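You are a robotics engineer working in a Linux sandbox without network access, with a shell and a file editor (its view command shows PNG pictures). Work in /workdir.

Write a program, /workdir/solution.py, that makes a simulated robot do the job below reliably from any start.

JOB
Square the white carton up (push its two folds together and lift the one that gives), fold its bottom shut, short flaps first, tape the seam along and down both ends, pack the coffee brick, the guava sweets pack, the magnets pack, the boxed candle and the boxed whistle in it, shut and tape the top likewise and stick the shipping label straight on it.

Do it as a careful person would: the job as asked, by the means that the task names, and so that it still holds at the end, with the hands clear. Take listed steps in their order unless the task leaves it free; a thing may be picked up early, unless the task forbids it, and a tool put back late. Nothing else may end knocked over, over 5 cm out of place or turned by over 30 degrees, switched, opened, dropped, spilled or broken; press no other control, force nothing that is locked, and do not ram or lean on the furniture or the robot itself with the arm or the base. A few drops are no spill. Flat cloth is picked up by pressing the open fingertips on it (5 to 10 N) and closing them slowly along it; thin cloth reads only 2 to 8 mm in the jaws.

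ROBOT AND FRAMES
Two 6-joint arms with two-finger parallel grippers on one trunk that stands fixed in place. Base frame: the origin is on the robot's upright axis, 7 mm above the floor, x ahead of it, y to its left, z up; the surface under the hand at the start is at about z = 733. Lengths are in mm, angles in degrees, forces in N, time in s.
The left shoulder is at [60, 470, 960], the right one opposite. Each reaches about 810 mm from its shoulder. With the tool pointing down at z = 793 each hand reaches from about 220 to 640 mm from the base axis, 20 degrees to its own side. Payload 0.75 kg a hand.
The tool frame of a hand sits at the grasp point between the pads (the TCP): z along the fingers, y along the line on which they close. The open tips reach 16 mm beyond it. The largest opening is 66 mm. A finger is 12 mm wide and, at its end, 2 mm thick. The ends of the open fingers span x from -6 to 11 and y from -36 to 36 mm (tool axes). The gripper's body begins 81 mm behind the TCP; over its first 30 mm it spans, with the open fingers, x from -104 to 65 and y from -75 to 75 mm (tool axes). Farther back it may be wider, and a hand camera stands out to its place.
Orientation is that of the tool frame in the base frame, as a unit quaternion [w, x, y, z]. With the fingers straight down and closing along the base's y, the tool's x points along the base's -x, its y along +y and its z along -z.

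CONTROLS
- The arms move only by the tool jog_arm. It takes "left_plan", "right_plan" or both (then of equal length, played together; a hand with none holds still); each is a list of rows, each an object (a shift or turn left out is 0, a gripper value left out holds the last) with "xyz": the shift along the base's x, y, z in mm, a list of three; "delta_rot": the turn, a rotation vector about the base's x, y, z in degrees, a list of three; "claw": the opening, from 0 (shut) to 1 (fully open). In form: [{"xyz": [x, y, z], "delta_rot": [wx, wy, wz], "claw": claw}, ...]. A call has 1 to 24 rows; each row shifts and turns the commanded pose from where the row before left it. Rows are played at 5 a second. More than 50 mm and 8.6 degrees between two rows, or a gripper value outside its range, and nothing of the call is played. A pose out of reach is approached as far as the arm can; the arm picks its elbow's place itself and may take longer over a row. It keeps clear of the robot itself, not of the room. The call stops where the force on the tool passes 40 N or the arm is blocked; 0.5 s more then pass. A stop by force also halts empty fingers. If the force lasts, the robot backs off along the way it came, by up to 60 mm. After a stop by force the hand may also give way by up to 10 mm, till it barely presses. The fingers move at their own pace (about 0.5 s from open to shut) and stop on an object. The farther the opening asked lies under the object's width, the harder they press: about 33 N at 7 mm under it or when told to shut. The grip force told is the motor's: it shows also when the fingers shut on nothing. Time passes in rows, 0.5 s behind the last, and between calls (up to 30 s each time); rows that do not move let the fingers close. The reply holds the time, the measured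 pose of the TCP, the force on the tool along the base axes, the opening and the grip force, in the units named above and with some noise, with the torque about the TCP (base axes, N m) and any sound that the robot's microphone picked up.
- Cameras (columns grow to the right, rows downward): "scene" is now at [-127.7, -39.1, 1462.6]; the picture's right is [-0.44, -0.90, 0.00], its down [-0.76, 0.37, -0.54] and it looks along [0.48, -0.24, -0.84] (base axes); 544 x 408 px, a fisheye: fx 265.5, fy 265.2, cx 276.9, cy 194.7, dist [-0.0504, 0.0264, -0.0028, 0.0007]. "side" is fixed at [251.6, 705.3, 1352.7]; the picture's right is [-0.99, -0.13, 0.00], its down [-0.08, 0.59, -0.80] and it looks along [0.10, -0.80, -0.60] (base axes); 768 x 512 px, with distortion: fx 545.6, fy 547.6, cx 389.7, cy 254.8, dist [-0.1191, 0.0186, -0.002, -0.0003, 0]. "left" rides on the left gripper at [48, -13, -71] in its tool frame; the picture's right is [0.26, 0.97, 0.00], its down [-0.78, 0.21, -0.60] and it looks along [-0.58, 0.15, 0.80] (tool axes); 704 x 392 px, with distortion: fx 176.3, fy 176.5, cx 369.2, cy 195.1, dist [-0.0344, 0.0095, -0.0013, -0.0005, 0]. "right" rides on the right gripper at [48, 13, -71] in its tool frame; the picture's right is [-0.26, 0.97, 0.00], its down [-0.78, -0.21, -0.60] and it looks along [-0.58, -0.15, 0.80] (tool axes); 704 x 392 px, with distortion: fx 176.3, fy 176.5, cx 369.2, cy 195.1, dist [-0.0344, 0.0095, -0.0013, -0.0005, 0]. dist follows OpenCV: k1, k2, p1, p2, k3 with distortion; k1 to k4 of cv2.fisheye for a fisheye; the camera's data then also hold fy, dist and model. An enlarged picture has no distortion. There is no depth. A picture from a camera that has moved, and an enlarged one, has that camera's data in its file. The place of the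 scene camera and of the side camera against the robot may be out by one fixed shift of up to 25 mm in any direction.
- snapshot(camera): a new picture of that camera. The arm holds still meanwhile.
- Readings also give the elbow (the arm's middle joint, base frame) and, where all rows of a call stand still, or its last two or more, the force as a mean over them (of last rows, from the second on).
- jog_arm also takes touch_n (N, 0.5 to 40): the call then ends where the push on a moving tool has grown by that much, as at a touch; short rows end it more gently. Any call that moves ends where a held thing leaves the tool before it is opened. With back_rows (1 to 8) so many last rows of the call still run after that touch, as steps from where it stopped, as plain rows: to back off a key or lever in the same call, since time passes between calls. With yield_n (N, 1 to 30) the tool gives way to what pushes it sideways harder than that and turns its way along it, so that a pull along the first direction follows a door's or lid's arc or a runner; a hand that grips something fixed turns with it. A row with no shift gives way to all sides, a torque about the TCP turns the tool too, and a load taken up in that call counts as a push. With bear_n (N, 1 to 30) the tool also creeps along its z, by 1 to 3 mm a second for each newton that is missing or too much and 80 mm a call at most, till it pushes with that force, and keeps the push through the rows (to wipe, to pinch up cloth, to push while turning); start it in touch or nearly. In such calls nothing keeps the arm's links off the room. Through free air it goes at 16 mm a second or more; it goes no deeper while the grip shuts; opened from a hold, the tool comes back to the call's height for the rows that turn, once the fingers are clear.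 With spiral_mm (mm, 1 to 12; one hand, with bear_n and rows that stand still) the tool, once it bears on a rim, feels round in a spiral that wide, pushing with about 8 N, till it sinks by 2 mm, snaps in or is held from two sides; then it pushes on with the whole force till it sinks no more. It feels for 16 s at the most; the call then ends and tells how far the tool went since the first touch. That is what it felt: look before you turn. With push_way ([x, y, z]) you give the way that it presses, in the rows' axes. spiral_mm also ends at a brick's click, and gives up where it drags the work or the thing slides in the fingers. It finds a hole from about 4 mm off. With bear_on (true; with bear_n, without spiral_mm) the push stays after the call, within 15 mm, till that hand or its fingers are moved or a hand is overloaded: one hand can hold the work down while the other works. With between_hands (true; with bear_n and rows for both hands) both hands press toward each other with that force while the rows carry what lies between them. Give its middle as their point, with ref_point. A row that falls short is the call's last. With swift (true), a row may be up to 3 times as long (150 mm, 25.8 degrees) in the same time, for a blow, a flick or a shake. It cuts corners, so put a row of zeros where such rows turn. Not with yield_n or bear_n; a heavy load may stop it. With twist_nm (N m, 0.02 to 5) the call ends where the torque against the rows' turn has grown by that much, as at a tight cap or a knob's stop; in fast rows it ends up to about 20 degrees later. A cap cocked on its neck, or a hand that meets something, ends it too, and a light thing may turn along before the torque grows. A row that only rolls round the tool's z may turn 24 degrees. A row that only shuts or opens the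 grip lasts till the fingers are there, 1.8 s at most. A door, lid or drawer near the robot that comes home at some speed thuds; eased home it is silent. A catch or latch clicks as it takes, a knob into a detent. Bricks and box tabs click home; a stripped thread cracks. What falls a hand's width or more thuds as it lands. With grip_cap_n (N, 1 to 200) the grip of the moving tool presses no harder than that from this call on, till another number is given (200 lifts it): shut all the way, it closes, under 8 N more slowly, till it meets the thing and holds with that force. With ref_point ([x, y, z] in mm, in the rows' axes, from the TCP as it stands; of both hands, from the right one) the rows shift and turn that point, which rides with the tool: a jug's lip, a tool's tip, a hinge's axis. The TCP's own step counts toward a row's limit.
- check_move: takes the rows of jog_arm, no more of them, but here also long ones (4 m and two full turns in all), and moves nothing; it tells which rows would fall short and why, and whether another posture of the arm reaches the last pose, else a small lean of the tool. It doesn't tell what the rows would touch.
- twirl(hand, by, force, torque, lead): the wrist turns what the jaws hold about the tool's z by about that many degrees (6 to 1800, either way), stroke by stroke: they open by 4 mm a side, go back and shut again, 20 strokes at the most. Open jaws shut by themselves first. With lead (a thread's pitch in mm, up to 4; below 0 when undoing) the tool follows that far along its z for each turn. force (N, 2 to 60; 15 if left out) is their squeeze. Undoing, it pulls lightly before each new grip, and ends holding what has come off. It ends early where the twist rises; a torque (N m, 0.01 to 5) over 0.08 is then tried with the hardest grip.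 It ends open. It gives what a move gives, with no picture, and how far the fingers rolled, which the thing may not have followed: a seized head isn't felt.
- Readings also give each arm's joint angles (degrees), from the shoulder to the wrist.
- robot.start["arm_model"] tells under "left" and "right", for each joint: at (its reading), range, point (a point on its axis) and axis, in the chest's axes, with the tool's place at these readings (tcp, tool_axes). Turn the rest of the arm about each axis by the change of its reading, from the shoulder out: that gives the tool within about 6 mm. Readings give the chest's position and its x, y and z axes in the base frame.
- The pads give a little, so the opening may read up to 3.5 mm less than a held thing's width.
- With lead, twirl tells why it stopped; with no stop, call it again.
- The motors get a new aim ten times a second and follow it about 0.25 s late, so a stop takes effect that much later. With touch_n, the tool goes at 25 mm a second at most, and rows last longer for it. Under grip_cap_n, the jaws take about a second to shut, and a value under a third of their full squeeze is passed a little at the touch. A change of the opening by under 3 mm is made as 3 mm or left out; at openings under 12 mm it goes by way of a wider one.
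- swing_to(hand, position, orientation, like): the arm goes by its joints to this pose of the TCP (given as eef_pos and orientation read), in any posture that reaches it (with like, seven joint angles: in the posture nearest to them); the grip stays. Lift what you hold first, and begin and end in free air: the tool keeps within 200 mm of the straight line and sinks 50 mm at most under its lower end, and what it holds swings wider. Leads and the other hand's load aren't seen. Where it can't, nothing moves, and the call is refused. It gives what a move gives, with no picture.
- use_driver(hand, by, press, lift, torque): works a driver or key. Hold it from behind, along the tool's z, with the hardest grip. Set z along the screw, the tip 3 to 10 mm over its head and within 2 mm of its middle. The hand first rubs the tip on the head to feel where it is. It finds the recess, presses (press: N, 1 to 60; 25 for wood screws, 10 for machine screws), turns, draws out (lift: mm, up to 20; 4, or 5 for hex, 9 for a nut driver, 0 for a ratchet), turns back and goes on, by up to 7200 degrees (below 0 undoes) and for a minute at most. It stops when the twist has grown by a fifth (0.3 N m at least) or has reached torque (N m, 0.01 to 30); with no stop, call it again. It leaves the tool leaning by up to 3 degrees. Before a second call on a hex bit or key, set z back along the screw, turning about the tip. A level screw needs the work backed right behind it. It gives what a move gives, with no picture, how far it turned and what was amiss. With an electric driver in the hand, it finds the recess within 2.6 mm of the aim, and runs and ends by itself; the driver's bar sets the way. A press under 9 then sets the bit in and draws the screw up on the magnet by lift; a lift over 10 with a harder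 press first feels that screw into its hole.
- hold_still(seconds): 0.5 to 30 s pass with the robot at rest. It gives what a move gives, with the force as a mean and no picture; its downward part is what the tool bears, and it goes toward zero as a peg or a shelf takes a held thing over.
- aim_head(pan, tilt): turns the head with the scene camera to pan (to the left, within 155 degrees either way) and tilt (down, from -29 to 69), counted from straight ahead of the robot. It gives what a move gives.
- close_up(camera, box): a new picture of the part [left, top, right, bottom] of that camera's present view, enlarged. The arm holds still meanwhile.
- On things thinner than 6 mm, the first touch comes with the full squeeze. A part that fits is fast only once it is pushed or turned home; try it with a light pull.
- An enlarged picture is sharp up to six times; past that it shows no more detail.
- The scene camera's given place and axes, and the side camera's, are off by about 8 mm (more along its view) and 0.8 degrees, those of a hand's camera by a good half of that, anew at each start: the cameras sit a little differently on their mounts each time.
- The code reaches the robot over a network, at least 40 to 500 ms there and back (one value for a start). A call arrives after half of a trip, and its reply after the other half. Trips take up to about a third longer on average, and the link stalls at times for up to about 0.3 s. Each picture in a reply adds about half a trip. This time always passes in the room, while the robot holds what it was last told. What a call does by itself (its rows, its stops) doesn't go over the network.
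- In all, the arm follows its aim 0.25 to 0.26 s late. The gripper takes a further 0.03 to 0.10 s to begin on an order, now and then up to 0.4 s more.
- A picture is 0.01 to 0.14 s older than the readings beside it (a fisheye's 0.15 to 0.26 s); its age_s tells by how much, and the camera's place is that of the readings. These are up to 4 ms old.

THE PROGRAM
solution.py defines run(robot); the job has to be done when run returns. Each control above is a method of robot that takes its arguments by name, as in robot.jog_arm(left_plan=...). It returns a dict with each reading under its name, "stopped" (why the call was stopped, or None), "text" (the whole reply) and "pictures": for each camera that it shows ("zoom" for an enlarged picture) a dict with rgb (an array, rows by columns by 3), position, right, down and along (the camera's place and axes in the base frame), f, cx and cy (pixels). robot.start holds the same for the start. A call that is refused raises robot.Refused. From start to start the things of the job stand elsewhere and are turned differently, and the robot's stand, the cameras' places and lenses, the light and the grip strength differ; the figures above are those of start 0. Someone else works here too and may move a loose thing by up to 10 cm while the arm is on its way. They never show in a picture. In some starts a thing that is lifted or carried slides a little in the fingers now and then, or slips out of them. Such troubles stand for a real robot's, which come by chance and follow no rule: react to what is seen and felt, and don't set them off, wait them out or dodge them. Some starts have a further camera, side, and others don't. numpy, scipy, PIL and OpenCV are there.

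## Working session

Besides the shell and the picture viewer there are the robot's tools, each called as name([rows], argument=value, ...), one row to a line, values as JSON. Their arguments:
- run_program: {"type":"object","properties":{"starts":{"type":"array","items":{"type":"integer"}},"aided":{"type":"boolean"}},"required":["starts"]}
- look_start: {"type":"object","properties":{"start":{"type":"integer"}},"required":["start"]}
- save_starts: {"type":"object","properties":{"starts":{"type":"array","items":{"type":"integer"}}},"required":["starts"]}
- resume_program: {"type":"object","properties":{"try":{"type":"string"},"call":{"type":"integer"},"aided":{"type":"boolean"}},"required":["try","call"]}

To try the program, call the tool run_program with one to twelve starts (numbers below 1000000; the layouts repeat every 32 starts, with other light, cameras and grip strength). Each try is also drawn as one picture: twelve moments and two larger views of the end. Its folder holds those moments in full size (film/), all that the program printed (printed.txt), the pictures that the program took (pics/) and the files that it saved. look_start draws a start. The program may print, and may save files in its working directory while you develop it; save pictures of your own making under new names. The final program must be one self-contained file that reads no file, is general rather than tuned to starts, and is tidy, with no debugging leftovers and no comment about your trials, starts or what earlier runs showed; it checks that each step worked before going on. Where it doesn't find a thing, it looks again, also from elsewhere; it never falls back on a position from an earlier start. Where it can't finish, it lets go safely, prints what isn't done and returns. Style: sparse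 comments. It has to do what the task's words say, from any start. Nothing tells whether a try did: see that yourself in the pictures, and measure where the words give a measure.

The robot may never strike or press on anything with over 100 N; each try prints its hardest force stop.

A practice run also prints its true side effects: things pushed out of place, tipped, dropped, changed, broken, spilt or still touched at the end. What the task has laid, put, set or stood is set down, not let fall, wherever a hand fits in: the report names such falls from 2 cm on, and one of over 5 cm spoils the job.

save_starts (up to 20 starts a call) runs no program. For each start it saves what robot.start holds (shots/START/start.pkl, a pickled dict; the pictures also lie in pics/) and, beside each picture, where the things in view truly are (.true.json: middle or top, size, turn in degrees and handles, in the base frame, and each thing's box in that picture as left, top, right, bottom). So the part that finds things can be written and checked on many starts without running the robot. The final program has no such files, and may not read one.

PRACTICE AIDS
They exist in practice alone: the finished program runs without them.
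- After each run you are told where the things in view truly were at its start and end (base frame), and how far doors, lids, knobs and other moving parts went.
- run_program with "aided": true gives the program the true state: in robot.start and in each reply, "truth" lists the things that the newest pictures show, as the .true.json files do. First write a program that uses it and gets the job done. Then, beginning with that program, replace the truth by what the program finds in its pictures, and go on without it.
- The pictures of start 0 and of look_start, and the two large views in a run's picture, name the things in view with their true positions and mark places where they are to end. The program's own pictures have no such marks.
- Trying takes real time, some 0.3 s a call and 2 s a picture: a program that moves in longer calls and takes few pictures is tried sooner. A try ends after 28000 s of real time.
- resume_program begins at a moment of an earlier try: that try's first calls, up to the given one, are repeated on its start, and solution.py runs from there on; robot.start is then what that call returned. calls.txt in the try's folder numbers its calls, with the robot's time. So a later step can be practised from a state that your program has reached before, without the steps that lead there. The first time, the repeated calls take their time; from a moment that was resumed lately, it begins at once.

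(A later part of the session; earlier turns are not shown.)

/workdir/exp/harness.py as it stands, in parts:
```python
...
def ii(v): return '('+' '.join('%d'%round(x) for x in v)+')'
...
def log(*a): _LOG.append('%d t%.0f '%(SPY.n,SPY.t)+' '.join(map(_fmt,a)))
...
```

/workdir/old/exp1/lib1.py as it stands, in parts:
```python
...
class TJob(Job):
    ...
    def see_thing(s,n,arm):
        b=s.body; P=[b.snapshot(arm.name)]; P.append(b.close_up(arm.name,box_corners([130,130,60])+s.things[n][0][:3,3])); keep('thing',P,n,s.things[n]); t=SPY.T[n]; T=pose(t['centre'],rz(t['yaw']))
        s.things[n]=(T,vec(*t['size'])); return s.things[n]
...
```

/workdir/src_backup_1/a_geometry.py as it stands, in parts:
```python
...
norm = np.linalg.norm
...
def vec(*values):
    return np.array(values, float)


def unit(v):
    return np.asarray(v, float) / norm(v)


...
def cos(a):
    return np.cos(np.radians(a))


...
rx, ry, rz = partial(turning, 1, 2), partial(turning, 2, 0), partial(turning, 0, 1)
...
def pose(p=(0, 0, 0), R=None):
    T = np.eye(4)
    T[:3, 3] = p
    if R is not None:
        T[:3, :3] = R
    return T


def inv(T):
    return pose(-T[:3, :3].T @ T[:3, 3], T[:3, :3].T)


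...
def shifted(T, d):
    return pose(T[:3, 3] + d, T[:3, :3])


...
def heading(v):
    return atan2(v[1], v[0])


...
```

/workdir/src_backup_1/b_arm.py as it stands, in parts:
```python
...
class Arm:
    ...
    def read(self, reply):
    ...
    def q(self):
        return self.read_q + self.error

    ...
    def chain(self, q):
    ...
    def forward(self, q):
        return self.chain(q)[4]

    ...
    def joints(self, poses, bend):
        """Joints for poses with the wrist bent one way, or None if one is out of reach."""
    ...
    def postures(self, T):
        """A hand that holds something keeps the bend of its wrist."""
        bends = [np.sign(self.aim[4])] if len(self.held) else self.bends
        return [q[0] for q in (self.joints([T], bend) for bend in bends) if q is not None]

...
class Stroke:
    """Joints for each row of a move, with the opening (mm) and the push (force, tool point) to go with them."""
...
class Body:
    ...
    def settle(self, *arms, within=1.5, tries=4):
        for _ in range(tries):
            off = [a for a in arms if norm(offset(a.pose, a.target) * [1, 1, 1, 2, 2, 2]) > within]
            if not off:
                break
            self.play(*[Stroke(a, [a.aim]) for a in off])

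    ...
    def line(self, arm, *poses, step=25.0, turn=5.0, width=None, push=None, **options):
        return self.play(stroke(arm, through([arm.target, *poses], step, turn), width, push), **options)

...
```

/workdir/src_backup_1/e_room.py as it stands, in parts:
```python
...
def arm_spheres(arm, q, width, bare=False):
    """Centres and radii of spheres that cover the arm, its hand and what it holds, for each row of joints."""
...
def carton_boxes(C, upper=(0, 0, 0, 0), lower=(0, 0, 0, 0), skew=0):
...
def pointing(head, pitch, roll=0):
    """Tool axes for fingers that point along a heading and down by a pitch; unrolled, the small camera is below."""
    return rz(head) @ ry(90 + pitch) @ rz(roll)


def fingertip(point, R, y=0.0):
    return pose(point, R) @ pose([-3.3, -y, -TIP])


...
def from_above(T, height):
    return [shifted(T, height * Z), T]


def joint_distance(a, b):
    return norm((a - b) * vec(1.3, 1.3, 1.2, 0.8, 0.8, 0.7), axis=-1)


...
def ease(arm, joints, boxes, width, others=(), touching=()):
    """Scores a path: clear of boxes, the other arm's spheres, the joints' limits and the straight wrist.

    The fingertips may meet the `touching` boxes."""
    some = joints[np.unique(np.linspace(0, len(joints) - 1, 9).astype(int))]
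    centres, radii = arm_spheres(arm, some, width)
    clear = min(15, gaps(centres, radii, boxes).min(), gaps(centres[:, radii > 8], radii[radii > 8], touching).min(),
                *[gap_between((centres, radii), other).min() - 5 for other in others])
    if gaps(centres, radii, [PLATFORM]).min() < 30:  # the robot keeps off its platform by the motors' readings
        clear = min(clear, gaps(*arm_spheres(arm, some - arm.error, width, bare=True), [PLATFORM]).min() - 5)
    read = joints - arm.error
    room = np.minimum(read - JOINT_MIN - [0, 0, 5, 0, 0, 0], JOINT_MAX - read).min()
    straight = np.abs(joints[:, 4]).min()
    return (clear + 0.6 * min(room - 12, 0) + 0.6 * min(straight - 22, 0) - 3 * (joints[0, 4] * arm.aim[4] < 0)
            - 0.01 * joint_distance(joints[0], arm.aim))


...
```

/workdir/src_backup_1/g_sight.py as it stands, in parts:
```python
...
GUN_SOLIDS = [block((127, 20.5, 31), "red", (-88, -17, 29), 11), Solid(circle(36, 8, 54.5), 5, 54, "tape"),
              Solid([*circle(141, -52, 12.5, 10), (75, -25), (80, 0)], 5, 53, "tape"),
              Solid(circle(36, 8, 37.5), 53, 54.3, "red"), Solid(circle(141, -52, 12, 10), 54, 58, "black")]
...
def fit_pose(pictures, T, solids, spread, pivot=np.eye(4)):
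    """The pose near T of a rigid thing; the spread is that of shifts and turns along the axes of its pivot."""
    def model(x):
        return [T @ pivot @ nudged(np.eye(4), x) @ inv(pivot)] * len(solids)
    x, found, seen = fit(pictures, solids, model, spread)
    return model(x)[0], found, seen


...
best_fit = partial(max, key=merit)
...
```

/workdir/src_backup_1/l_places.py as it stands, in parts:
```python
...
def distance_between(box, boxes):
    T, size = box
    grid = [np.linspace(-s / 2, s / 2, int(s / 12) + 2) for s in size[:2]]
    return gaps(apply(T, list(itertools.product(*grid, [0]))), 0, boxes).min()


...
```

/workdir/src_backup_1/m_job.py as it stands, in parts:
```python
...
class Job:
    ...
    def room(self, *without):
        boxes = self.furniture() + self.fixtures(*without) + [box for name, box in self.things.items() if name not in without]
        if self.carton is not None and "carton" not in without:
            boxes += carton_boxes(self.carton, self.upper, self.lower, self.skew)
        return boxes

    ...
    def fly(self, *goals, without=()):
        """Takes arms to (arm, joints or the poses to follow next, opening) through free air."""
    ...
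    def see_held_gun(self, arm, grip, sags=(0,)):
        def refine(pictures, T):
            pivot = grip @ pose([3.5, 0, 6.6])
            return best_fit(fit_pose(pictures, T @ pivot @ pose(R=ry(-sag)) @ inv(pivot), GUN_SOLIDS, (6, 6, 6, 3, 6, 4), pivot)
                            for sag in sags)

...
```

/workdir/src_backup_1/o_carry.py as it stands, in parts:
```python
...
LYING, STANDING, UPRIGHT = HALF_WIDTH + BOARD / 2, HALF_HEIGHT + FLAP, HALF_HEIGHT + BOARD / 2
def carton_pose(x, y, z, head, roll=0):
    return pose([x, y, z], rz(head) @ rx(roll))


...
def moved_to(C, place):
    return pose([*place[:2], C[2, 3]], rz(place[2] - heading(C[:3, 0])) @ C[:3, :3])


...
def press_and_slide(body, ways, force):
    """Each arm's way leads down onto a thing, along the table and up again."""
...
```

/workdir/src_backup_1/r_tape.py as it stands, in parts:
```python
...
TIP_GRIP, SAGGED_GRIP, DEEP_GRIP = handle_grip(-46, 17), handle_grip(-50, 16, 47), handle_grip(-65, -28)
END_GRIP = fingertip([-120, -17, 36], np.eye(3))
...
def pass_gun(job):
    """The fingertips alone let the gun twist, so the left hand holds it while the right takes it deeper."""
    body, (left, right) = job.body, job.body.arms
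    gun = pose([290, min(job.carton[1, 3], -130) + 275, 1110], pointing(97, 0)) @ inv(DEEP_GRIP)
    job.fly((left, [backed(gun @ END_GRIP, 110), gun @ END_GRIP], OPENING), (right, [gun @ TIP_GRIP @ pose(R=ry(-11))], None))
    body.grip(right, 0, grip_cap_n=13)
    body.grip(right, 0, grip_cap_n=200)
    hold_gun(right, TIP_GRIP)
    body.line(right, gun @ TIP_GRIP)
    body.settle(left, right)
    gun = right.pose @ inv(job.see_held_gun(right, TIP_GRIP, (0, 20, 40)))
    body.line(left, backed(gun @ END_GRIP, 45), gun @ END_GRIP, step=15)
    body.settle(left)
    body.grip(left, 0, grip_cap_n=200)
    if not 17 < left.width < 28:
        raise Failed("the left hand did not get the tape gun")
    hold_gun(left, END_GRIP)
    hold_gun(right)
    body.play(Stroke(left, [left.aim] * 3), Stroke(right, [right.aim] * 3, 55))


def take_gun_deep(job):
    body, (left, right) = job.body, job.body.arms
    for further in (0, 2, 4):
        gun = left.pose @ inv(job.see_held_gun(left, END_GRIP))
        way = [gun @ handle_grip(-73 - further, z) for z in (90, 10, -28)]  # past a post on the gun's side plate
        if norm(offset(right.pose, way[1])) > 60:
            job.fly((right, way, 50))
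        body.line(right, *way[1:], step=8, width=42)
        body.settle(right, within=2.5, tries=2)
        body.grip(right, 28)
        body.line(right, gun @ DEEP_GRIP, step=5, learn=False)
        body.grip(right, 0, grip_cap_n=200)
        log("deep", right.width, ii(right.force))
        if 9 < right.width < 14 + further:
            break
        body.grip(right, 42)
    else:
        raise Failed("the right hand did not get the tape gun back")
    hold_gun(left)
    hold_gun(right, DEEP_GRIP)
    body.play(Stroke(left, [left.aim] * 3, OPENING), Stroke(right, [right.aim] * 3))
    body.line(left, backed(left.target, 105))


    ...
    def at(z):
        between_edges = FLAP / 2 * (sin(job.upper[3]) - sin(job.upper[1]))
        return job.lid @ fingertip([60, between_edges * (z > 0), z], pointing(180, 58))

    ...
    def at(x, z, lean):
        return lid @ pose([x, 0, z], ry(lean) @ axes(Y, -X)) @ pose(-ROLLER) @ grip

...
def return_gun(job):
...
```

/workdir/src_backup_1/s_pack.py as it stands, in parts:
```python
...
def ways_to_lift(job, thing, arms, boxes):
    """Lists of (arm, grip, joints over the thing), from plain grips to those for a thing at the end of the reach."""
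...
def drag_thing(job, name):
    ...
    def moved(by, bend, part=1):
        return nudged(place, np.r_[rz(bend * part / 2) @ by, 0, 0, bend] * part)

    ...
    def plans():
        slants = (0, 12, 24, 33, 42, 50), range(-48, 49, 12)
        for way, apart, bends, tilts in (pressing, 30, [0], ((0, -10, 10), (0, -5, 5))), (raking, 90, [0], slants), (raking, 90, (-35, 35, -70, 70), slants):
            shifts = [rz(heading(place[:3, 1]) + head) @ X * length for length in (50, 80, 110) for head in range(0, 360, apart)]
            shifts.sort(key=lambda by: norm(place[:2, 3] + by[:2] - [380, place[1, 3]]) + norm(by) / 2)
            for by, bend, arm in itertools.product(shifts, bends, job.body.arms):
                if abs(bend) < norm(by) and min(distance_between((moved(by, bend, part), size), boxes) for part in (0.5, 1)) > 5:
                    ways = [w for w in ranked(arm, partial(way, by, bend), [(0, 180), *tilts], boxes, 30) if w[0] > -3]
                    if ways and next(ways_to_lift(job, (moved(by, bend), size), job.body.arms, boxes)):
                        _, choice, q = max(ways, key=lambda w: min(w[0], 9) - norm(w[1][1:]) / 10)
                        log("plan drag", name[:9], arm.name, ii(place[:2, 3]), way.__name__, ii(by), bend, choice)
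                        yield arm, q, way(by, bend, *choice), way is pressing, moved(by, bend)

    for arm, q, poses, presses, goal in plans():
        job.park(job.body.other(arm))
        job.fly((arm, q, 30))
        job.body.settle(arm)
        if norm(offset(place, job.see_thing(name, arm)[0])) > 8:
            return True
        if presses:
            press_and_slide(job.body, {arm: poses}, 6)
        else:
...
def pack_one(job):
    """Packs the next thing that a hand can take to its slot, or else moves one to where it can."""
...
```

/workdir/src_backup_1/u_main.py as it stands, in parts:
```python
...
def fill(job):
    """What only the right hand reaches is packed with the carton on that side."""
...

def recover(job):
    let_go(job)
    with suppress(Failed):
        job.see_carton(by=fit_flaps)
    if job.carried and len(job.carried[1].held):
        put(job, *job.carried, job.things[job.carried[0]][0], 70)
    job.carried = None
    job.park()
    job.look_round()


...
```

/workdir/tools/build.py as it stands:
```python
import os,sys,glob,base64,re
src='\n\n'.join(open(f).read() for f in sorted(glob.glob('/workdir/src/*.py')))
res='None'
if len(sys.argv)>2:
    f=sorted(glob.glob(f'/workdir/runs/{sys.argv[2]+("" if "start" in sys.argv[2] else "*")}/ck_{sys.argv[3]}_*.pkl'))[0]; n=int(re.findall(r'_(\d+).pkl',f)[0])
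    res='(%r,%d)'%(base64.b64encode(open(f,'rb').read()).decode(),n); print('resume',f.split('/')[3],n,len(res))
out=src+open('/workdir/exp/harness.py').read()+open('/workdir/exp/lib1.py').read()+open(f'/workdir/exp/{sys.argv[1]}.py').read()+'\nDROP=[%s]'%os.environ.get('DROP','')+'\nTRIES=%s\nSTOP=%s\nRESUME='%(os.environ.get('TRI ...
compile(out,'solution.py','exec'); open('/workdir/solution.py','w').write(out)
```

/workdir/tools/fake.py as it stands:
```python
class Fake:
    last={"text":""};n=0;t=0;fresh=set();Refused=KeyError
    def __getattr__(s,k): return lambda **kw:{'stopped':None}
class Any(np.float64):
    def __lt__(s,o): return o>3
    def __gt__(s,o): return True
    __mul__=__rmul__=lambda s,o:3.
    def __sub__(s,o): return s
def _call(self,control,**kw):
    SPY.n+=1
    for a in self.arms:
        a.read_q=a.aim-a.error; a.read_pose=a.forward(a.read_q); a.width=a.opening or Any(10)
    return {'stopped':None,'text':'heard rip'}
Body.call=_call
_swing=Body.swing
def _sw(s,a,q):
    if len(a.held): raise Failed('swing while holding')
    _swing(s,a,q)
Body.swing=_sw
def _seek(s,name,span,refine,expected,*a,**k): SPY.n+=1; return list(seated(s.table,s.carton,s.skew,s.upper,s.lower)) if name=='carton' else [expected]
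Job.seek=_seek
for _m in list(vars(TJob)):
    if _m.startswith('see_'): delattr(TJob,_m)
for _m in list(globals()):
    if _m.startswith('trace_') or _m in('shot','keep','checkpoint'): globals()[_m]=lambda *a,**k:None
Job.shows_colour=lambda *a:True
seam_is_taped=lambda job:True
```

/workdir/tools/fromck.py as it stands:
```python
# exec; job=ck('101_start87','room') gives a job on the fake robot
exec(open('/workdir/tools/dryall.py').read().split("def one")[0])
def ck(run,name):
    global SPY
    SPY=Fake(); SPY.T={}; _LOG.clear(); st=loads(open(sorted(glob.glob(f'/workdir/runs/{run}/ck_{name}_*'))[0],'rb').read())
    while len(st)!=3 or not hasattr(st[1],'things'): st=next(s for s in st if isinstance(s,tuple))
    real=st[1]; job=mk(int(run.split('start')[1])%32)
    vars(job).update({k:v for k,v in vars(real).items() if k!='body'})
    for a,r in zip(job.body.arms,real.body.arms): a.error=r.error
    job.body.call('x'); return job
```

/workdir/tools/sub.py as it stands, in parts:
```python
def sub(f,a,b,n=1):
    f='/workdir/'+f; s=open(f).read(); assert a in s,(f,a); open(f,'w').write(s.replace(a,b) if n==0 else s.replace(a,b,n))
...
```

View /workdir/view/m.png

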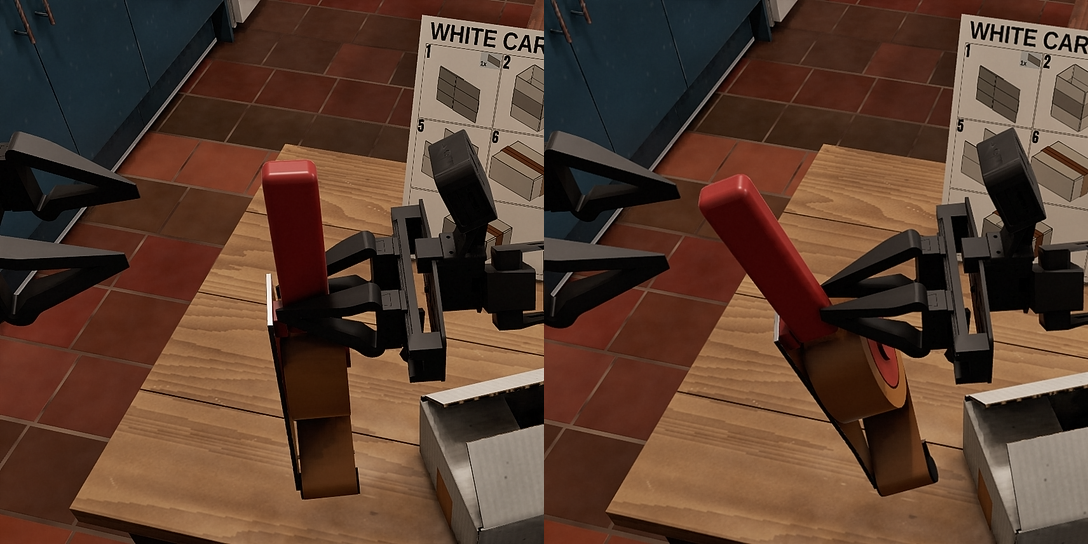

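```bash
cd /workdir && grep -n "magnets\|plan" runs/124_start188/log.txt | cut -c1-170 | head -30; cat tools/dryall.py; awk '$2>700 && $2<1500' runs/123_start188/calls.txt | awk '{k=$4; sub("jog_arm","j",k); sub("close_up","c",k); sub("snapshot","s",k); sub("swing_to","W",k); if(k=="hold_still"|| $1%50==0) printf "\n[%s %ss %s] ", $1,$2,k; else printf "%s", k}'
```

```text
10:44 t69 see_thing 36/37 magnets p (3 -6 2; -0.2) (50 24)
12:44 t69 plan {'squaring': (408, -160, 74), 'work': (365, -140, 108.0), 'packing': (395, 51.0, 97)}
14:45 t82 plan aside magnets p left (0, 30, 0, 12, 0) (542 47) (415 340)
15:49 t92 see_thing 53/58 magnets p (1 -0 -0; 0.6) (50 24)
16:52 t94 see_thing 42/52 magnets p (2 -0 -0; 0.4) (50 24)
17:54 t99 picked magnets pack 52.40 [ 1.2 -2.3  1.  -0.6 -0.5 -0.4]
18:58 t106 see_held 54/55 magnets p (1 0 -0; 0.6) slid (-2 0 0 3 -1 9)
19:62 t115 magnets pack  in K (552 -5 127) want (553 -5 127) yaw 89.82 tilt 0 e (1 0 1 0 0 0) 60.70 carton (-1 0 0)
20:64 t115 see_thing 60/60 magnets p (0 0 -0; -0.5) (50 24)
21:64 t115 plan aside guava swe left (0, 0, 0, 0, 0) (457 79) (520 310)
28:84 t147 plan aside coffee br left (180, 15, 0, 0, 0) (370 101) (610 220)
35:106 t181 plan aside boxed can left (180, 45, -0.2, -24, 11) (657 112) (385 265)
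42:130 t218 plan left []
44:131 t221 plan slide [('right', 14, ((408, -160, np.float64(75.58316664934719)), 0, 315, 10))]
67:208 t314 see_thing 38/39 magnets p (0 0 0; 0.9) (50 24)
68:208 t314 plan slide [('left', 9, ((408, -160, 74), np.float64(170.0), 225, -10)), ('right', 12, ((408, -160, 74), np.float64(-170.0), 315, 10))]
153:426 t860 plan guava swe l (0, 20) 5
160:450 t908 plan coffee br l (0, -30) -6
167:471 t946 plan boxed can l (180, 10) 0
174:495 t994 plan magnets p l (0, 20) 8
175:498 t1000 see_thing 58/60 magnets p (0 0 0; 0.9) (50 24)
176:501 t1002 see_thing 52/55 magnets p (0 0 0; -0.2) (50 24)
177:503 t1008 picked magnets pack 49.00 [ 0.3 -0.6 -2.   0.  -0.1  0.1]
179:510 t1019 see_held 37/39 magnets p (2 -0 -1; -1.2) slid (0 0 0 0 2 0)
180:514 t1030 magnets pack  in K (55 -31 3) want (55 -32 12) yaw -1.54 tilt 0 e (0 0 -5 0 0 0) 58.00 carton (-1 1 0)
185:525 t1055 plan boxed whi r (180, 0) 6
250:692 t1428 plan slide [('right', 10, ((410, -80, np.float64(109.48441508252598)), 0, 0, -10))]
253:705 t1458 plan label (410 -81 109) 12.00 (0, 30, 90)
import os; os.environ['OMP_NUM_THREADS']=os.environ['OPENBLAS_NUM_THREADS']='1'
exec(open('/workdir/tools/load.py').read()); exec(open('/workdir/tools/fake.py').read())
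J=pickle.load(open('/workdir/shots/jobs.pkl','rb')); V='-v' in sys.argv
def mk(s):
    global SPY
    SPY=Fake(); SPY.T={}; _LOG.clear(); b=Body(type('R',(),{'start':start(s%32)}))
    for a in b.arms: a.aim=PARKED
    b.call('x'); job=Job(b,0); vars(job).update(pickle.loads(pickle.dumps(J[s%32])))
    if s>31:
        r=np.random.default_rng(s); d=ST.get(s%1024,0*Z)+r.normal(size=3)*[3,3,0]; M=pose(d,rz(r.normal()*.4))
        job.table+=d[2]; job.top=(M@job.top[0],job.top[1]); job.leaflet=[(M@T,z) for T,z in job.leaflet]; job.things={n:(M@T,z) for n,(T,z) in job.things.items()}
        for k in 'carton gun gun_home label'.split(): setattr(job,k,M@getattr(job,k))
        for a in b.arms: a.error=r.normal(size=6)*[.9,.3,.5,2.5,1.4,2.3]
        b.call('x')
        for n in r.choice(list(job.things),int(os.environ.get('MOVE',0))):
            for _ in range(20):
                T,z=job.things[n]; T=nudged(T,np.r_[rz(r.uniform(0,360))@X*r.uniform(40,100),0,0,r.normal()*10])
                if distance_between((T,z),job.room(n)[2:]+[patch(job,place_of(job.carton),420,274)])>8 and job.inland(apply(T,box_corners(z))).min()>10 and T[0,3]>235 and min(norm((T[:3,3]-a.shoulder)[:2]) for a in b.arms)<720: job.things[n]=T,z; break
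    choose_places(job); return job
ST=pickle.load(open('/workdir/shots/stands.pkl','rb')); ST[78]=vec(-41,-59,0)
def one(s):
    job=mk(s); t0=time.time(); out=''
    for name,f in list(zip('survey room square stand fold1 tape1 flip pack fold2 tape2 label tidy'.split(),STEPS.values()))[1:int(os.environ.get('STOP',99))]:
        n=len(_LOG); t1=time.time()
        try: f(job)
        except Exception as e:
            fr=[x for x in traceback.extract_tb(e.__traceback__)[1:] if not isinstance(e,Failed) or x.filename[13:14]>'m']; out+=f' FAIL {name}: {e!r} '+'>'.join(f'{x.name}:{x.lineno}' for x in fr[-3:]); break
        finally:
            low=[float(re.search(r'\) (-?[\d.]+) \(',l)[1]) for l in _LOG[n:] if 'easiest' in l]; k=sum('aside' in l for l in _LOG[n:])
            if low and min(low)<-2: out+=' %s%.0f'%(name,min(low))
            if any('plan drag' in l for l in _LOG[n:]): out+=' drag'
            if os.environ.get('SHOW'): out+=''.join(' '+l.split(os.environ['SHOW'])[1].strip() for l in _LOG[n:] if os.environ['SHOW'] in l)
            if k and V: out+=f' {name}+{k}'
            if time.time()-t1>15: out+=' %s %.0fs'%(name,time.time()-t1)
    return f'{s}: {SPY.n}c'+out+''.join(l[l.index(' ['):] for l in _LOG if 'plan left' in l and '[]' not in l)+V*('\n'+str(job.places)+'\n'+'\n'.join(l for l in _LOG if 'easiest' in l or 'plan' in l))
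import re,multiprocessing
if __name__=='__main__':
    with multiprocessing.Pool(2) as P:
        for r in P.imap(one,[int(a) for a in sys.argv[1:] if a!='-v'] or range(32)): print(r,end='; ',flush=True)
jccccjjjjWjjjcjjjj
[350 745.5s j] cjjcjjjjjcjjjjcsjcsjjjcjjjcsjjjjccjcsjcsjjjcjjcsj
[400 851.7s j] jjccjjcsjcsjjjcjjjcsjjjjccjcjjjjjjcjjjcsjcsjjjcjj
[450 970.5s j] jcsjjjjccjjcjjjjjjc
[470 1021.3s hold_still] jjjjcjcccccccccccsscccccccccc
[500 1049.0s c] ccccccccccjcjjjjjjcjcjjjjjjc
[529 1148.2s hold_still] jjjjcjcccccccccccssc
[550 1169.8s c] cccccccccccccccccccjcjjjjjjcjcjjjjjjc
[588 1272.5s hold_still] jjjjcjccccc
[600 1289.0s c] cccccsscccccccccccccccccccccjcjjjjjjcjcjjjjjjc
[647 1388.8s hold_still] jj
[650 1394.0s j] jcjcccccccccccsscccccccccccccccccccccjcjjjjjjcjcj
[700 1489.3s j] jjjjc
```

```bash
cd /workdir && cat > /tmp/a.py <<'E'
exec(open('/workdir/tools/fromck.py').read())
n='magnets pack'
for dx,dy in (0,0),(3,-3),(-3,3):
    job=ck('124_start188','flip')
    size=job.things[n][1]; place=pose([640+dx,24+dy,job.table+12],rz(-104)); job.things={n:(place,size)}; job.packed={'coffee brick':0}
    x,y,head=job.places['packing']; C=carton_pose(x,y,job.table+UPRIGHT,head)
    others=job.room('carton',n)[1:]
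    print([[(a.name[0],h) for a,h,q in w] for w in ways_to_lift(job,(place,size),job.body.arms,others+carton_boxes(C))])
    for pl in 'packing','work':
        job.carton=moved_to(job.carton,job.places[pl]); t=time.time()
        print(pl,[[(a.name[0],h) for a,h,q in w] for w in ways_to_lift(job,(place,size),job.body.arms,job.room(n)[1:])])
        try: print(pack_one(job),[l for l in _LOG if 'plan' in l],time.time()-t)
        except Failed as e: print(e)
E
python3 /tmp/a.py; cat src/o_carry.py | sed -n 1,200p
```

```text
[[], []]
packing [[], []]
False [] 8.220078945159912
work [[], []]
False [] 8.304664373397827
[[], []]
packing [[], []]
False [] 7.5151472091674805
work [[], []]
False [] 7.579642057418823
[[], []]
packing [[], []]
False [] 8.12068796157837
work [[], []]
False [] 8.224601030349731
# ---------------------------------------------------------------- moving the carton

LYING, STANDING, UPRIGHT = HALF_WIDTH + BOARD / 2, HALF_HEIGHT + FLAP, HALF_HEIGHT + BOARD / 2


def carton_pose(x, y, z, head, roll=0):
    return pose([x, y, z], rz(head) @ rx(roll))


def place_of(C):
    return vec(*C[:2, 3], heading(C[:3, 0]))


def moved_to(C, place):
    return pose([*place[:2], C[2, 3]], rz(place[2] - heading(C[:3, 0])) @ C[:3, :3])


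def distance_from(C, place):
    return norm(offset(C, moved_to(C, place)) * [1, 1, 0, 0, 0, 4])


def wall_grip(C, side, spot, turn, off=0):
    """Both fingertips on an end wall. They hold only when the fingers are nearly square to it."""
    R = C[:3, :3] @ rx(turn) @ axes(-side * X, -side * Y)
    return fingertip(apply(C, [side * (HALF_LENGTH + BOARD + off), *spot]), R @ ry(-9 * R[2, 0]))


def carry_course(table, start, goal):
    height = table + 215 if start[4] != goal[4] else goal[2] + 20
    corners = [start, [*start[:2], height, *start[3:]], [*goal[:2], height, *goal[3:]], goal + 15 * np.eye(5)[2], goal]
    course = [start]
    for a, b, pace in zip(corners, np.array(corners[1:]), (1, 1.4, 1, 0.25)):
        course += list(np.linspace(a, b, int(max(norm((b - a)[:3]) / 16, norm((b - a)[3:]) / 5) / pace) + 2)[1:])
    return [carton_pose(*state) for state in course]


def carry(job, goal, spot, opening):
    """Lifts the carton by its end walls and sets it down at goal (x, y, z, heading, roll)."""
    body, C = job.body, job.carton

    def plan():
        return carry_course(job.table, vec(*C[:3, 3], heading(C[:3, 0]), 90 * round(C[2, 1])), vec(*goal))

    def both(poses, offs=None):
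        body.play(*[stroke(a, [wall_grip(T, a.side, spot, turns[a], off) for T in poses for off in offs or [0]],
                           push=None if offs else [pushing(-11 * a.side * T[:3, 0]) for T in poses]) for a in body.arms], learn=False)

    course, turns, entries = plan(), {}, []
    for arm in body.arms:
        def way(turn):
            return [wall_grip(C, arm.side, spot, turn, 30)] + [wall_grip(T, arm.side, spot, turn) for T in course[::-3][::-1]]
        (turns[arm],), q = easiest(arm, way, [range(0, 360, 15)], job.room("carton"), opening)
        entries.append((arm, q, opening))
    job.fly(*entries)
    C = job.see_carton()
    course = plan()
    both([C], (30, 30))
    body.settle(*body.arms, within=2.5)
    both([C], (24, 18, 12, 8, 4, 0))
    both([C] + course)
    job.carton = course[-1]
    both(course[-1:], (0, 5, 12, 20, 30))
    if lying(job.see_carton(anywhere=True, by=search_carton)) != lying(course[-1]):
        raise Failed("the carton did not turn with the hands")


def lift_carton(job, place):
    """Sets the carton on end; if it lies, with its creased flap up."""
    x, y, head = place
    if lying(job.carton):
        carry(job, [x, y, job.table + STANDING, head - 2, -180 * job.lower.any()], (4, 0), OPENING)
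    else:
        carry(job, [x, y, job.carton[2, 3], head, 0], (0, 10), 50)


def turn_over(job):
    x, y, head = job.places["packing"]
    if not lying(job.carton) and not job.lower.any():
        bring(job, slide_carton, job.places["work"] + TAPING_SHIFT, 55)
        carry(job, [x, y, job.table + LYING, head, -90], (-40, 5), 50)
    if lying(job.carton):
        bring(job, slide_carton, job.places["packing"], 70)
        carry(job, [x + 10, y, job.table + (STANDING if job.lower.any() else UPRIGHT), head, -180], (-40, -26), 50)
    if not job.lower.any():
        raise Failed("the carton does not stand on its bottom")


def rim_pinch(side, lean, turn, height=0):
    """The fingers on either face of an upright long flap, from above and clear of the short one."""
    along = min(100, HALF_LENGTH - 30 * sin(lean) / cos(lean))
    return fingertip([side * along, side * HALF_WIDTH, STANDING - 24 + height], ry(side * lean) @ rz(turn) @ DOWN)


def drag_open_carton(job, place):
    body, C = job.body, job.carton
    holds, entries = {}, []
    for arm in body.arms:
        def way(*hold):
            pinch = rim_pinch(arm.side, *hold)
            return from_above(C @ pinch, 50) + from_above(moved_to(C, place) @ pinch, 55)[::-1]
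        hold, q = easiest(arm, way, [(15, 30, 45, 58), (0, 180)], job.room("carton"), 50)
        holds[arm] = partial(rim_pinch, arm.side, *hold)
        entries.append((arm, q, 50))
    job.fly(*entries)
    C = job.see_carton()
    course = [C] + between(C, moved_to(C, place), 8, 1.5)
    body.lines(*[(a, C @ holds[a]()) for a in body.arms], step=12)
    body.play(*[Stroke(a, [a.aim] * 4, 0) for a in body.arms], learn=False, grip_cap_n=200)
    if min(a.width for a in body.arms) < 1:
        raise Failed("a hand missed the carton's flap")
    body.play(*[stroke(a, [T @ holds[a]() for T in course]) for a in body.arms], learn=False)
    job.carton = course[-1]
    body.play(*[Stroke(a, [a.aim] * 3, 50) for a in body.arms], learn=False)
    body.lines(*[(a, job.carton @ holds[a](55)) for a in body.arms], step=15)


def press_and_slide(body, ways, force):
    """Each arm's way leads down onto a thing, along the table and up again."""
    body.play(*[stroke(a, between(a.target, shifted(w[1], 15 * Z), 12) + through(from_above(w[1], 15), 4)) for a, w in ways.items()], learn=False)
    body.play(*[Stroke(a, [a.aim] * 2, push=pushing(-force * Z)) for a in ways])
    goals = {a: nudged(a.pose, offset(w[1], w[2])) for a, w in ways.items()}
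    for _ in range(4):
        short = {a: offset(a.pose, goals[a]) * [1, 1, 0, 0, 0, 1] for a in ways}
        rows = int(max(map(norm, short.values())) / 7 + 0.5)
        paths = {a: a.track([nudged(a.target, short[a] * k) for k in np.linspace(0, 1, rows + 1)]) for a in ways}
        if not rows or any(path is None for path in paths.values()):
            break
        body.play(*[Stroke(a, paths[a], push=pushing(-force * Z)) for a in ways])
    body.lines(*[(a, w[3]) for a, w in ways.items()])


def slide_carton(job, place):
    """The hands press on the flat or the shut carton and take it along. It takes both to turn it."""
    body, C = job.body, job.carton
    flat, boxes = job.skew > 45, job.room("carton")[1:]
    top = job.table + 10 if flat else C[2, 3] + (LYING if lying(C) else UPRIGHT)
    force, half, turns, rise = (12, 170, range(0, 360, 45), 45) if flat else (10 + 6 * job.lower.any(), 100, (0, 180), 85)

    def way(goal, along, turn, lean):
        press = fingertip([along, 0, 0], rz(turn) @ ry(lean) @ DOWN)
        start, end = [carton_pose(*at[:2], top, at[2]) @ press for at in (place_of(C), goal)]
        return from_above(start, rise) + from_above(end, rise)[::-1]

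    def ways_for(arm, goal, spots):
        return [(score - abs(choice[1] - spots[0]) / 15, arm, choice, q)
                for score, choice, q in ranked(arm, way, ([goal], spots, turns, (-10, 10)), boxes, OPENING)]

    def worth(ways):
        spheres = [arm_spheres(arm, q, OPENING) for _, arm, _, q in ways]
        return min([way[0] for way in ways] + [gap_between(*pair)[0] - 15 for pair in itertools.combinations(spheres, 2)], default=-99)

    def turning_to(x, y, _):
        return itertools.product(*[ways_for(a, (x, y, place[2]), a.side * half * vec(0.8, 1)) for a in body.arms])

    def shifting_to(x, y, _):
        return ([way] for a in body.arms for way in ways_for(a, (x, y, here[2]), (0, -40, 40, -80, 80)))

    def plans():
        if abs(place[2] - here[2]) > 2:
            yield turning_to(*place)
        if abs(place[2] - here[2]) > 5 and not flat:
            yield turning_to(*here)
            yield shifting_to(job.places["work"][0] - 10, -70, 0)
        yield shifting_to(*place)
        yield shifting_to(*(here + place) / 2)

    here = place_of(C)
    ways = next((ways for ways in (max(plan, key=worth, default=[]) for plan in plans()) if worth(ways) > -16 + 7 * len(ways)), None)
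    if not ways:
        raise Failed("no hand reaches to slide the carton")
    log("plan slide", [(w[1].name, round(w[0]), w[2]) for w in ways])
    entries = {arm: q for _, arm, _, q in ways}
    job.fly(*[(a, entries.get(a, PARKED), OPENING) for a in body.arms])
    C = job.see_carton()
    body.lines(*[(arm, way(*choice)[0]) for _, arm, choice, _ in ways])
    body.settle(*entries, within=2.5)
    press_and_slide(body, {arm: way(*choice) for _, arm, choice, _ in ways}, force)
    job.carton = moved_to(C, ways[0][2][0])


def bring(job, move, place, within):
    for _ in range(4):
        if distance_from(job.carton, place) <= within:
            return
        move(job, place)
        job.see_carton(anywhere=True)
    if distance_from(job.carton, place) > 2 * within:
        raise Failed("the carton does not come to its place")
```

```bash
cd /workdir && cat > /tmp/e.py <<'E'
exec(open('tools/sub.py').read())
sub('src/e_room.py','''    return (clear + 0.6 * min(room - 12, 0) + 0.6 * min(straight - 22, 0) - 3 * (joints[0, 4] * arm.aim[4] < 0)
            - 0.01 * joint_distance(joints[0], arm.aim))''','''    return (clear + 0.6 * min(room - 12, 0) + 3 * min(room - 2, 0) + 0.6 * min(straight - 22, 0)
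            - 3 * (joints[0, 4] * arm.aim[4] < 0) - 0.01 * joint_distance(joints[0], arm.aim))''')
sub('src/r_tape.py','''    gun = pose([290, min(job.carton[1, 3], -130) + 275, 1110], pointing(97, 0)) @ inv(DEEP_GRIP)
''','''    gun = upright = pose([290, min(job.carton[1, 3], -130) + 275, 1110], pointing(97, 0)) @ inv(DEEP_GRIP)
''')
sub('src/r_tape.py','TIP_GRIP, (0, 20, 40)))','TIP_GRIP, (0, 20, 40, -20)))')
sub('src/r_tape.py','''Stroke(right, [right.aim] * 3, 55))
''','''Stroke(right, [right.aim] * 3, 55))
    if gun[2, 0] > -cos(10):
        body.line(left, upright @ END_GRIP, step=8)
''')
sub('src/r_tape.py','job.see_held_gun(left, END_GRIP))','job.see_held_gun(left, END_GRIP, (0, 15, -15)))')
sub('src/m_job.py','''            return best_fit(fit_pose(pictures, T @ pivot @ pose(R=ry(-sag)) @ inv(pivot), GUN_SOLIDS, (6, 6, 6, 3, 6, 4), pivot)
                            for sag in sags)''','''            slips = [pose(out * Z, ry(-sag)) for sag in sags for out in (0, 18)[:len(sags)]]
            return best_fit(fit_pose(pictures, T @ pivot @ slip @ inv(pivot), GUN_SOLIDS, (6, 6, 6, 3, 6, 4), pivot) for slip in slips)''')
sub('src/u_main.py','''                recover(job)
            return step(job)''','''                recover(job)
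            if k % 4 == 3:  # a fresh grip may do better
                return_gun(job)
            return step(job)''')
sub('src/s_pack.py','''    def plans():
        slants =''','''    def liftable(T):
        return next(ways_to_lift(job, (T, size), job.body.arms, boxes))

    def nearer(T):
        return np.diff([min(norm(at[:3, 3] - arm.shoulder) for arm in job.body.arms) for at in (T, place)]) > 20

    def plans(will_do):
        slants =''')
sub('src/s_pack.py','if ways and next(ways_to_lift(job, (moved(by, bend), size), job.body.arms, boxes)):','if ways and will_do(moved(by, bend)):')
sub('src/s_pack.py','goal in plans():','goal in itertools.chain(plans(liftable), plans(nearer)):')
E
python3 /tmp/e.py; cat > /tmp/a.py <<'E'
exec(open('/workdir/tools/fromck.py').read())
n='magnets pack'
def t(a):
    x,y,h=a
    job=ck('124_start188','flip')
    size=job.things[n][1]; place=pose([x,y,job.table+12],rz(h)); job.things={n:(place,size)}; job.packed={'coffee brick':0}; t=time.time()
    try: fill(job); r='ok'
    except Failed as e: r=str(e)
    return a,r,[l[l.index('plan')+5:].replace('magnets p','') for l in _LOG if 'plan' in l],round(time.time()-t),round(distance_between((place,size),job.leaflet))
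with multiprocessing.Pool(2) as P:
    for r in P.imap(t,[(640,24,-104),(640,0,90),(660,0,90),(660,30,0),(680,60,60),(700,100,70),(650,-20,110),(720,150,65)]): print(*r)
E
python3 /tmp/a.py
```

```text
Traceback (most recent call last):
  File "/tmp/a.py", line 10, in <module>
    with multiprocessing.Pool(2) as P:
         ^^^^^^^^^^^^^^^
NameError: name 'multiprocessing' is not defined. Did you forget to import 'multiprocessing'?
```

```bash
cd /workdir && sed -i '1a import multiprocessing' /tmp/a.py && python3 /tmp/a.py
```

```text
(640, 24, -104) no hand can take the magnets pack to the carton [] 43 109
(640, 0, 90) no hand can take the magnets pack to the carton [] 41 95
(660, 0, 90) no hand can take the magnets pack to the carton [] 37 76
(660, 30, 0) no hand can take the magnets pack to the carton [] 39 76
(680, 60, 60) no hand can take the magnets pack to the carton [] 36 71
(700, 100, 70) no hand can take the magnets pack to the carton [] 36 71
(650, -20, 110) no hand can take the magnets pack to the carton [] 38 73
(720, 150, 65) no hand can take the magnets pack to the carton [] 42 75
```

```bash
cd /workdir && cat > /tmp/b.py <<'E'
exec(open('/workdir/tools/fromck.py').read())
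job=ck('124_start188','flip'); a=job.body.left; a.error=0*a.error
for z in (12,24):
  for pitch in (42,50,55,60,65,70):
    out=[]
    for turn in (0,180):
        R=pointing(-40,90-pitch,turn); best=None
        for d in range(700,820,2):
            T=fingertip(a.shoulder*[1,1,0]+rz(-40)@X*d+(job.table+z)*Z,R); q=a.postures(T)
            if q: best=d,q[0]
        c,r=arm_spheres(a,best[1],30); out.append((turn,best[0],round(best[1][4]),round((c[0,r>8,2]-r[r>8]).min()-job.table)))
    print(z,pitch,out)
E
python3 /tmp/b.py
```

```text
Traceback (most recent call last):
  File "/tmp/b.py", line 11, in <module>
    c,r=arm_spheres(a,best[1],30); out.append((turn,best[0],round(best[1][4]),round((c[0,r>8,2]-r[r>8]).min()-job.table)))
                      ~~~~^^^
TypeError: 'NoneType' object is not subscriptable
```

```bash
cd /workdir && sed -i 's/for turn in (0,180):/for turn in (0,90,180):/; s/        c,r=arm_spheres/        if best: c,r=arm_spheres/' /tmp/b.py && python3 /tmp/b.py
```

```text
12 42 [(0, 724, 28, 35), (90, 726, 27, 23)]
12 50 [(0, 738, 16, 26), (90, 738, 15, 14)]
12 55 [(0, 742, 7, 16), (90, 742, 7, 3)]
12 60 [(0, 744, -1, 6), (90, 744, 2, -8)]
12 65 [(0, 742, -10, -3), (90, 740, -11, -18)]
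12 70 [(0, 736, -19, -13), (90, 734, -20, -29)]
24 42 [(0, 728, 30, 47), (90, 730, 30, 35)]
24 50 [(0, 742, 18, 38), (90, 744, 18, 26)]
24 55 [(0, 748, 10, 28), (90, 748, 9, 15)]
24 60 [(0, 750, 2, 18), (90, 750, 1, 4)]
24 65 [(0, 750, -7, 9), (90, 750, -7, -6)]
24 70 [(0, 746, -16, -1), (90, 744, -17, -17)]
```

```bash
cd /workdir; ls exp; cat exp/lib1.py | sed -n 26,70p | cut -c1-260
```

```text
drop.py
e1.py
e2.py
e3.py
e4.py
e5.py
full.py
harness.py
lib1.py
probe.py
_FITS={}; _fit=fit; _sure=sure; _LOOKS=[]; _RATIO=[]; _OV=[]
def fit(pictures,solids,model,*a,**k):
    x,f,n=_fit(pictures,solids,model,*a,**k); _FITS[f,n]=(pictures,solids,model(x)); return x,f,n
def sure(f,n,*a,**k):
    r=_sure(f,n,*a,**k); _RATIO.append('%d/%d%s'%(f,n,'' if r else '!'))
    if (f,n) in _FITS:
        P,S,T=_FITS[f,n]; _OV.extend(overlay(p,[(S,T)],text=_RATIO[-1]) for p in P)
    _FITS.clear(); return r
def fresh(n): return SPY.T[n] if n in SPY.fresh else None
def d2(T,t,add=0,per=180): return '(%.0f %.0f %.0f; %.1f)'%(*(T[:3,3]-t['centre']),wrap(heading(T[:3,0])-t['yaw']-add,per)) if t else '?'
def versus(s,m,a,r):
    if m=='see_carton':
        K=nearframe(s.carton); d=offset(K,s.carton); return 'at',ii([*s.carton[:2,3],heading(s.carton[:3,0])]),'err',ii(d[[0,1,2,5]]),'skew %.0f'%s.skew,ii(s.upper),angles().split(' at')[0]
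    if m=='see_gun': return d2(r@pose(29*Z),fresh('red tape gun'),0,360),
    if m=='see_label': return d2(r,fresh('shipping label'),90,360),
    if m=='see_thing': return a[0][:9],d2(r[0],fresh(a[0])),ii(r[1][1:])
    if m=='see_held': return a[0][:9],d2(a[1].pose@inv(r),fresh(a[0])),'slid',ii(offset(a[2],r))
    if m=='see_held_gun':
        G=a[0].pose@inv(r); return 'roller err',ii(apply(G,ROLLER)-apply(tgun(G),ROLLER)),'slid',ii(offset(a[1],r)),a[0].width
    if m=='see_held_label': return 'grip',ii(r[:3,3]),fresh('shipping label')
    if m=='see_stuck_label': return ii(r[:3,3]),heading(r[:3,0]),d2(s.lid@r,fresh('shipping label'),90,360)
    return r,
class TJob(Job):
    def look(s,*a,**k):
        p=Job.look(s,*a,**k); q=Picture(dict(p.data,rgb=p.rgb)); q.pose,q.spheres,q.boxes=p.pose,p.spheres,p.boxes; _LOOKS.append((a[0],q)); return p
def _wrap(m):
    def f(s,*a,**k):
        slim(s.body); before=dumps((s,m,a,k)); _LOOKS.clear(); _RATIO.clear(); _OV.clear(); r=None
        try:
            r=getattr(Job,m)(s,*a,**k); return r
        finally:
            try: v=versus(s,m,a,r) if r is not None else ('FAILED',)
            except Exception as e: v=(repr(e),)
            log(m,*_RATIO,*v)
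            if _LOOKS: keep(m,before,list(_LOOKS))
            for i,im in enumerate(_OV): cv2.imwrite('o_%04d_%d.jpg'%(SPY.n,i),im)
    setattr(TJob,m,f)
for _m in dir(Job):
    if _m.startswith('see_'): _wrap(_m)
def trace_square(job,F,end,tips):
    L,R=job.body.arms; log('sq',end,angles().split(' B')[0],'tips',*[t[1:] for t in tips],'d %.0f'%norm(tips[0]-tips[1]),'F',ii(L.force),ii(R.force))
def trace_gun(job,grip):
    R=job.body.right; K=inv(job.lid); G=R.pose@inv(grip)
    log('aim',ii(apply(K@R.target@inv(grip),ROLLER)),'read',ii(apply(K@G,ROLLER)),'true' if 'red tape gun' in SPY.fresh else '?',ii(apply(K@tgun(G),ROLLER)),'F',ii(K[:3,:3]@R.force),R.width,ii(offset(job.carton,kframe())[[0,1,5]]))
def trace_thing(job,n,place,arm):
```

```bash
cd /workdir && cat >> exp/lib1.py <<'E'
def resync(b,robot):
    for a in b.arms: a.read(robot.start); a.aim=a.q; a.command=a.forward(a.read_q+a.sag(a.q))
E
cat > exp/e6.py <<'E'
def main(robot,st):
    b,job,k=st; resync(b,robot); n='magnets pack'; a=b.left
    size=job.things[n][1]; job.packed={m:t for m,t in job.things.items() if m!=n}; job.things={n:(pose([640,24,job.table+12],rz(-104)),size)}
    job.carton=moved_to(job.carton,job.places['packing']); recover(job)
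    for tilt,turn,w in (42,0,30),(42,90,0),(48,0,30),(42,0,0),(35,0,30),(35,90,0),(28,0,30),(20,0,30):
        place=job.things[n][0]; out=unit((place[:3,3]-a.shoulder)*[1,1,0])
        T=fingertip(place[:3,3]+12*Z-14*out,pointing(heading(out),90-tilt,turn)); poses=from_above(T,50)+from_above(shifted(T,-20*out),50)[::-1]
        try:
            job.fly((a,poses,w)); b.settle(a); job.see_thing(n,a); t0=dict(SPY.T[n])
            press_and_slide(b,{a:poses},6); job.see_thing(n,a); t1=SPY.T[n]
            log('RESULT',tilt,turn,w,ii(t0['centre']),'moved %.0f'%((vec(*t0['centre'])-t1['centre'])@out),t1['yaw']-t0['yaw'])
        except Failed as e: log('RESULT',tilt,turn,e)
E
python3 tools/build.py e6 124_start188 flip
```

```text
resume 124_start188 426 30136
```

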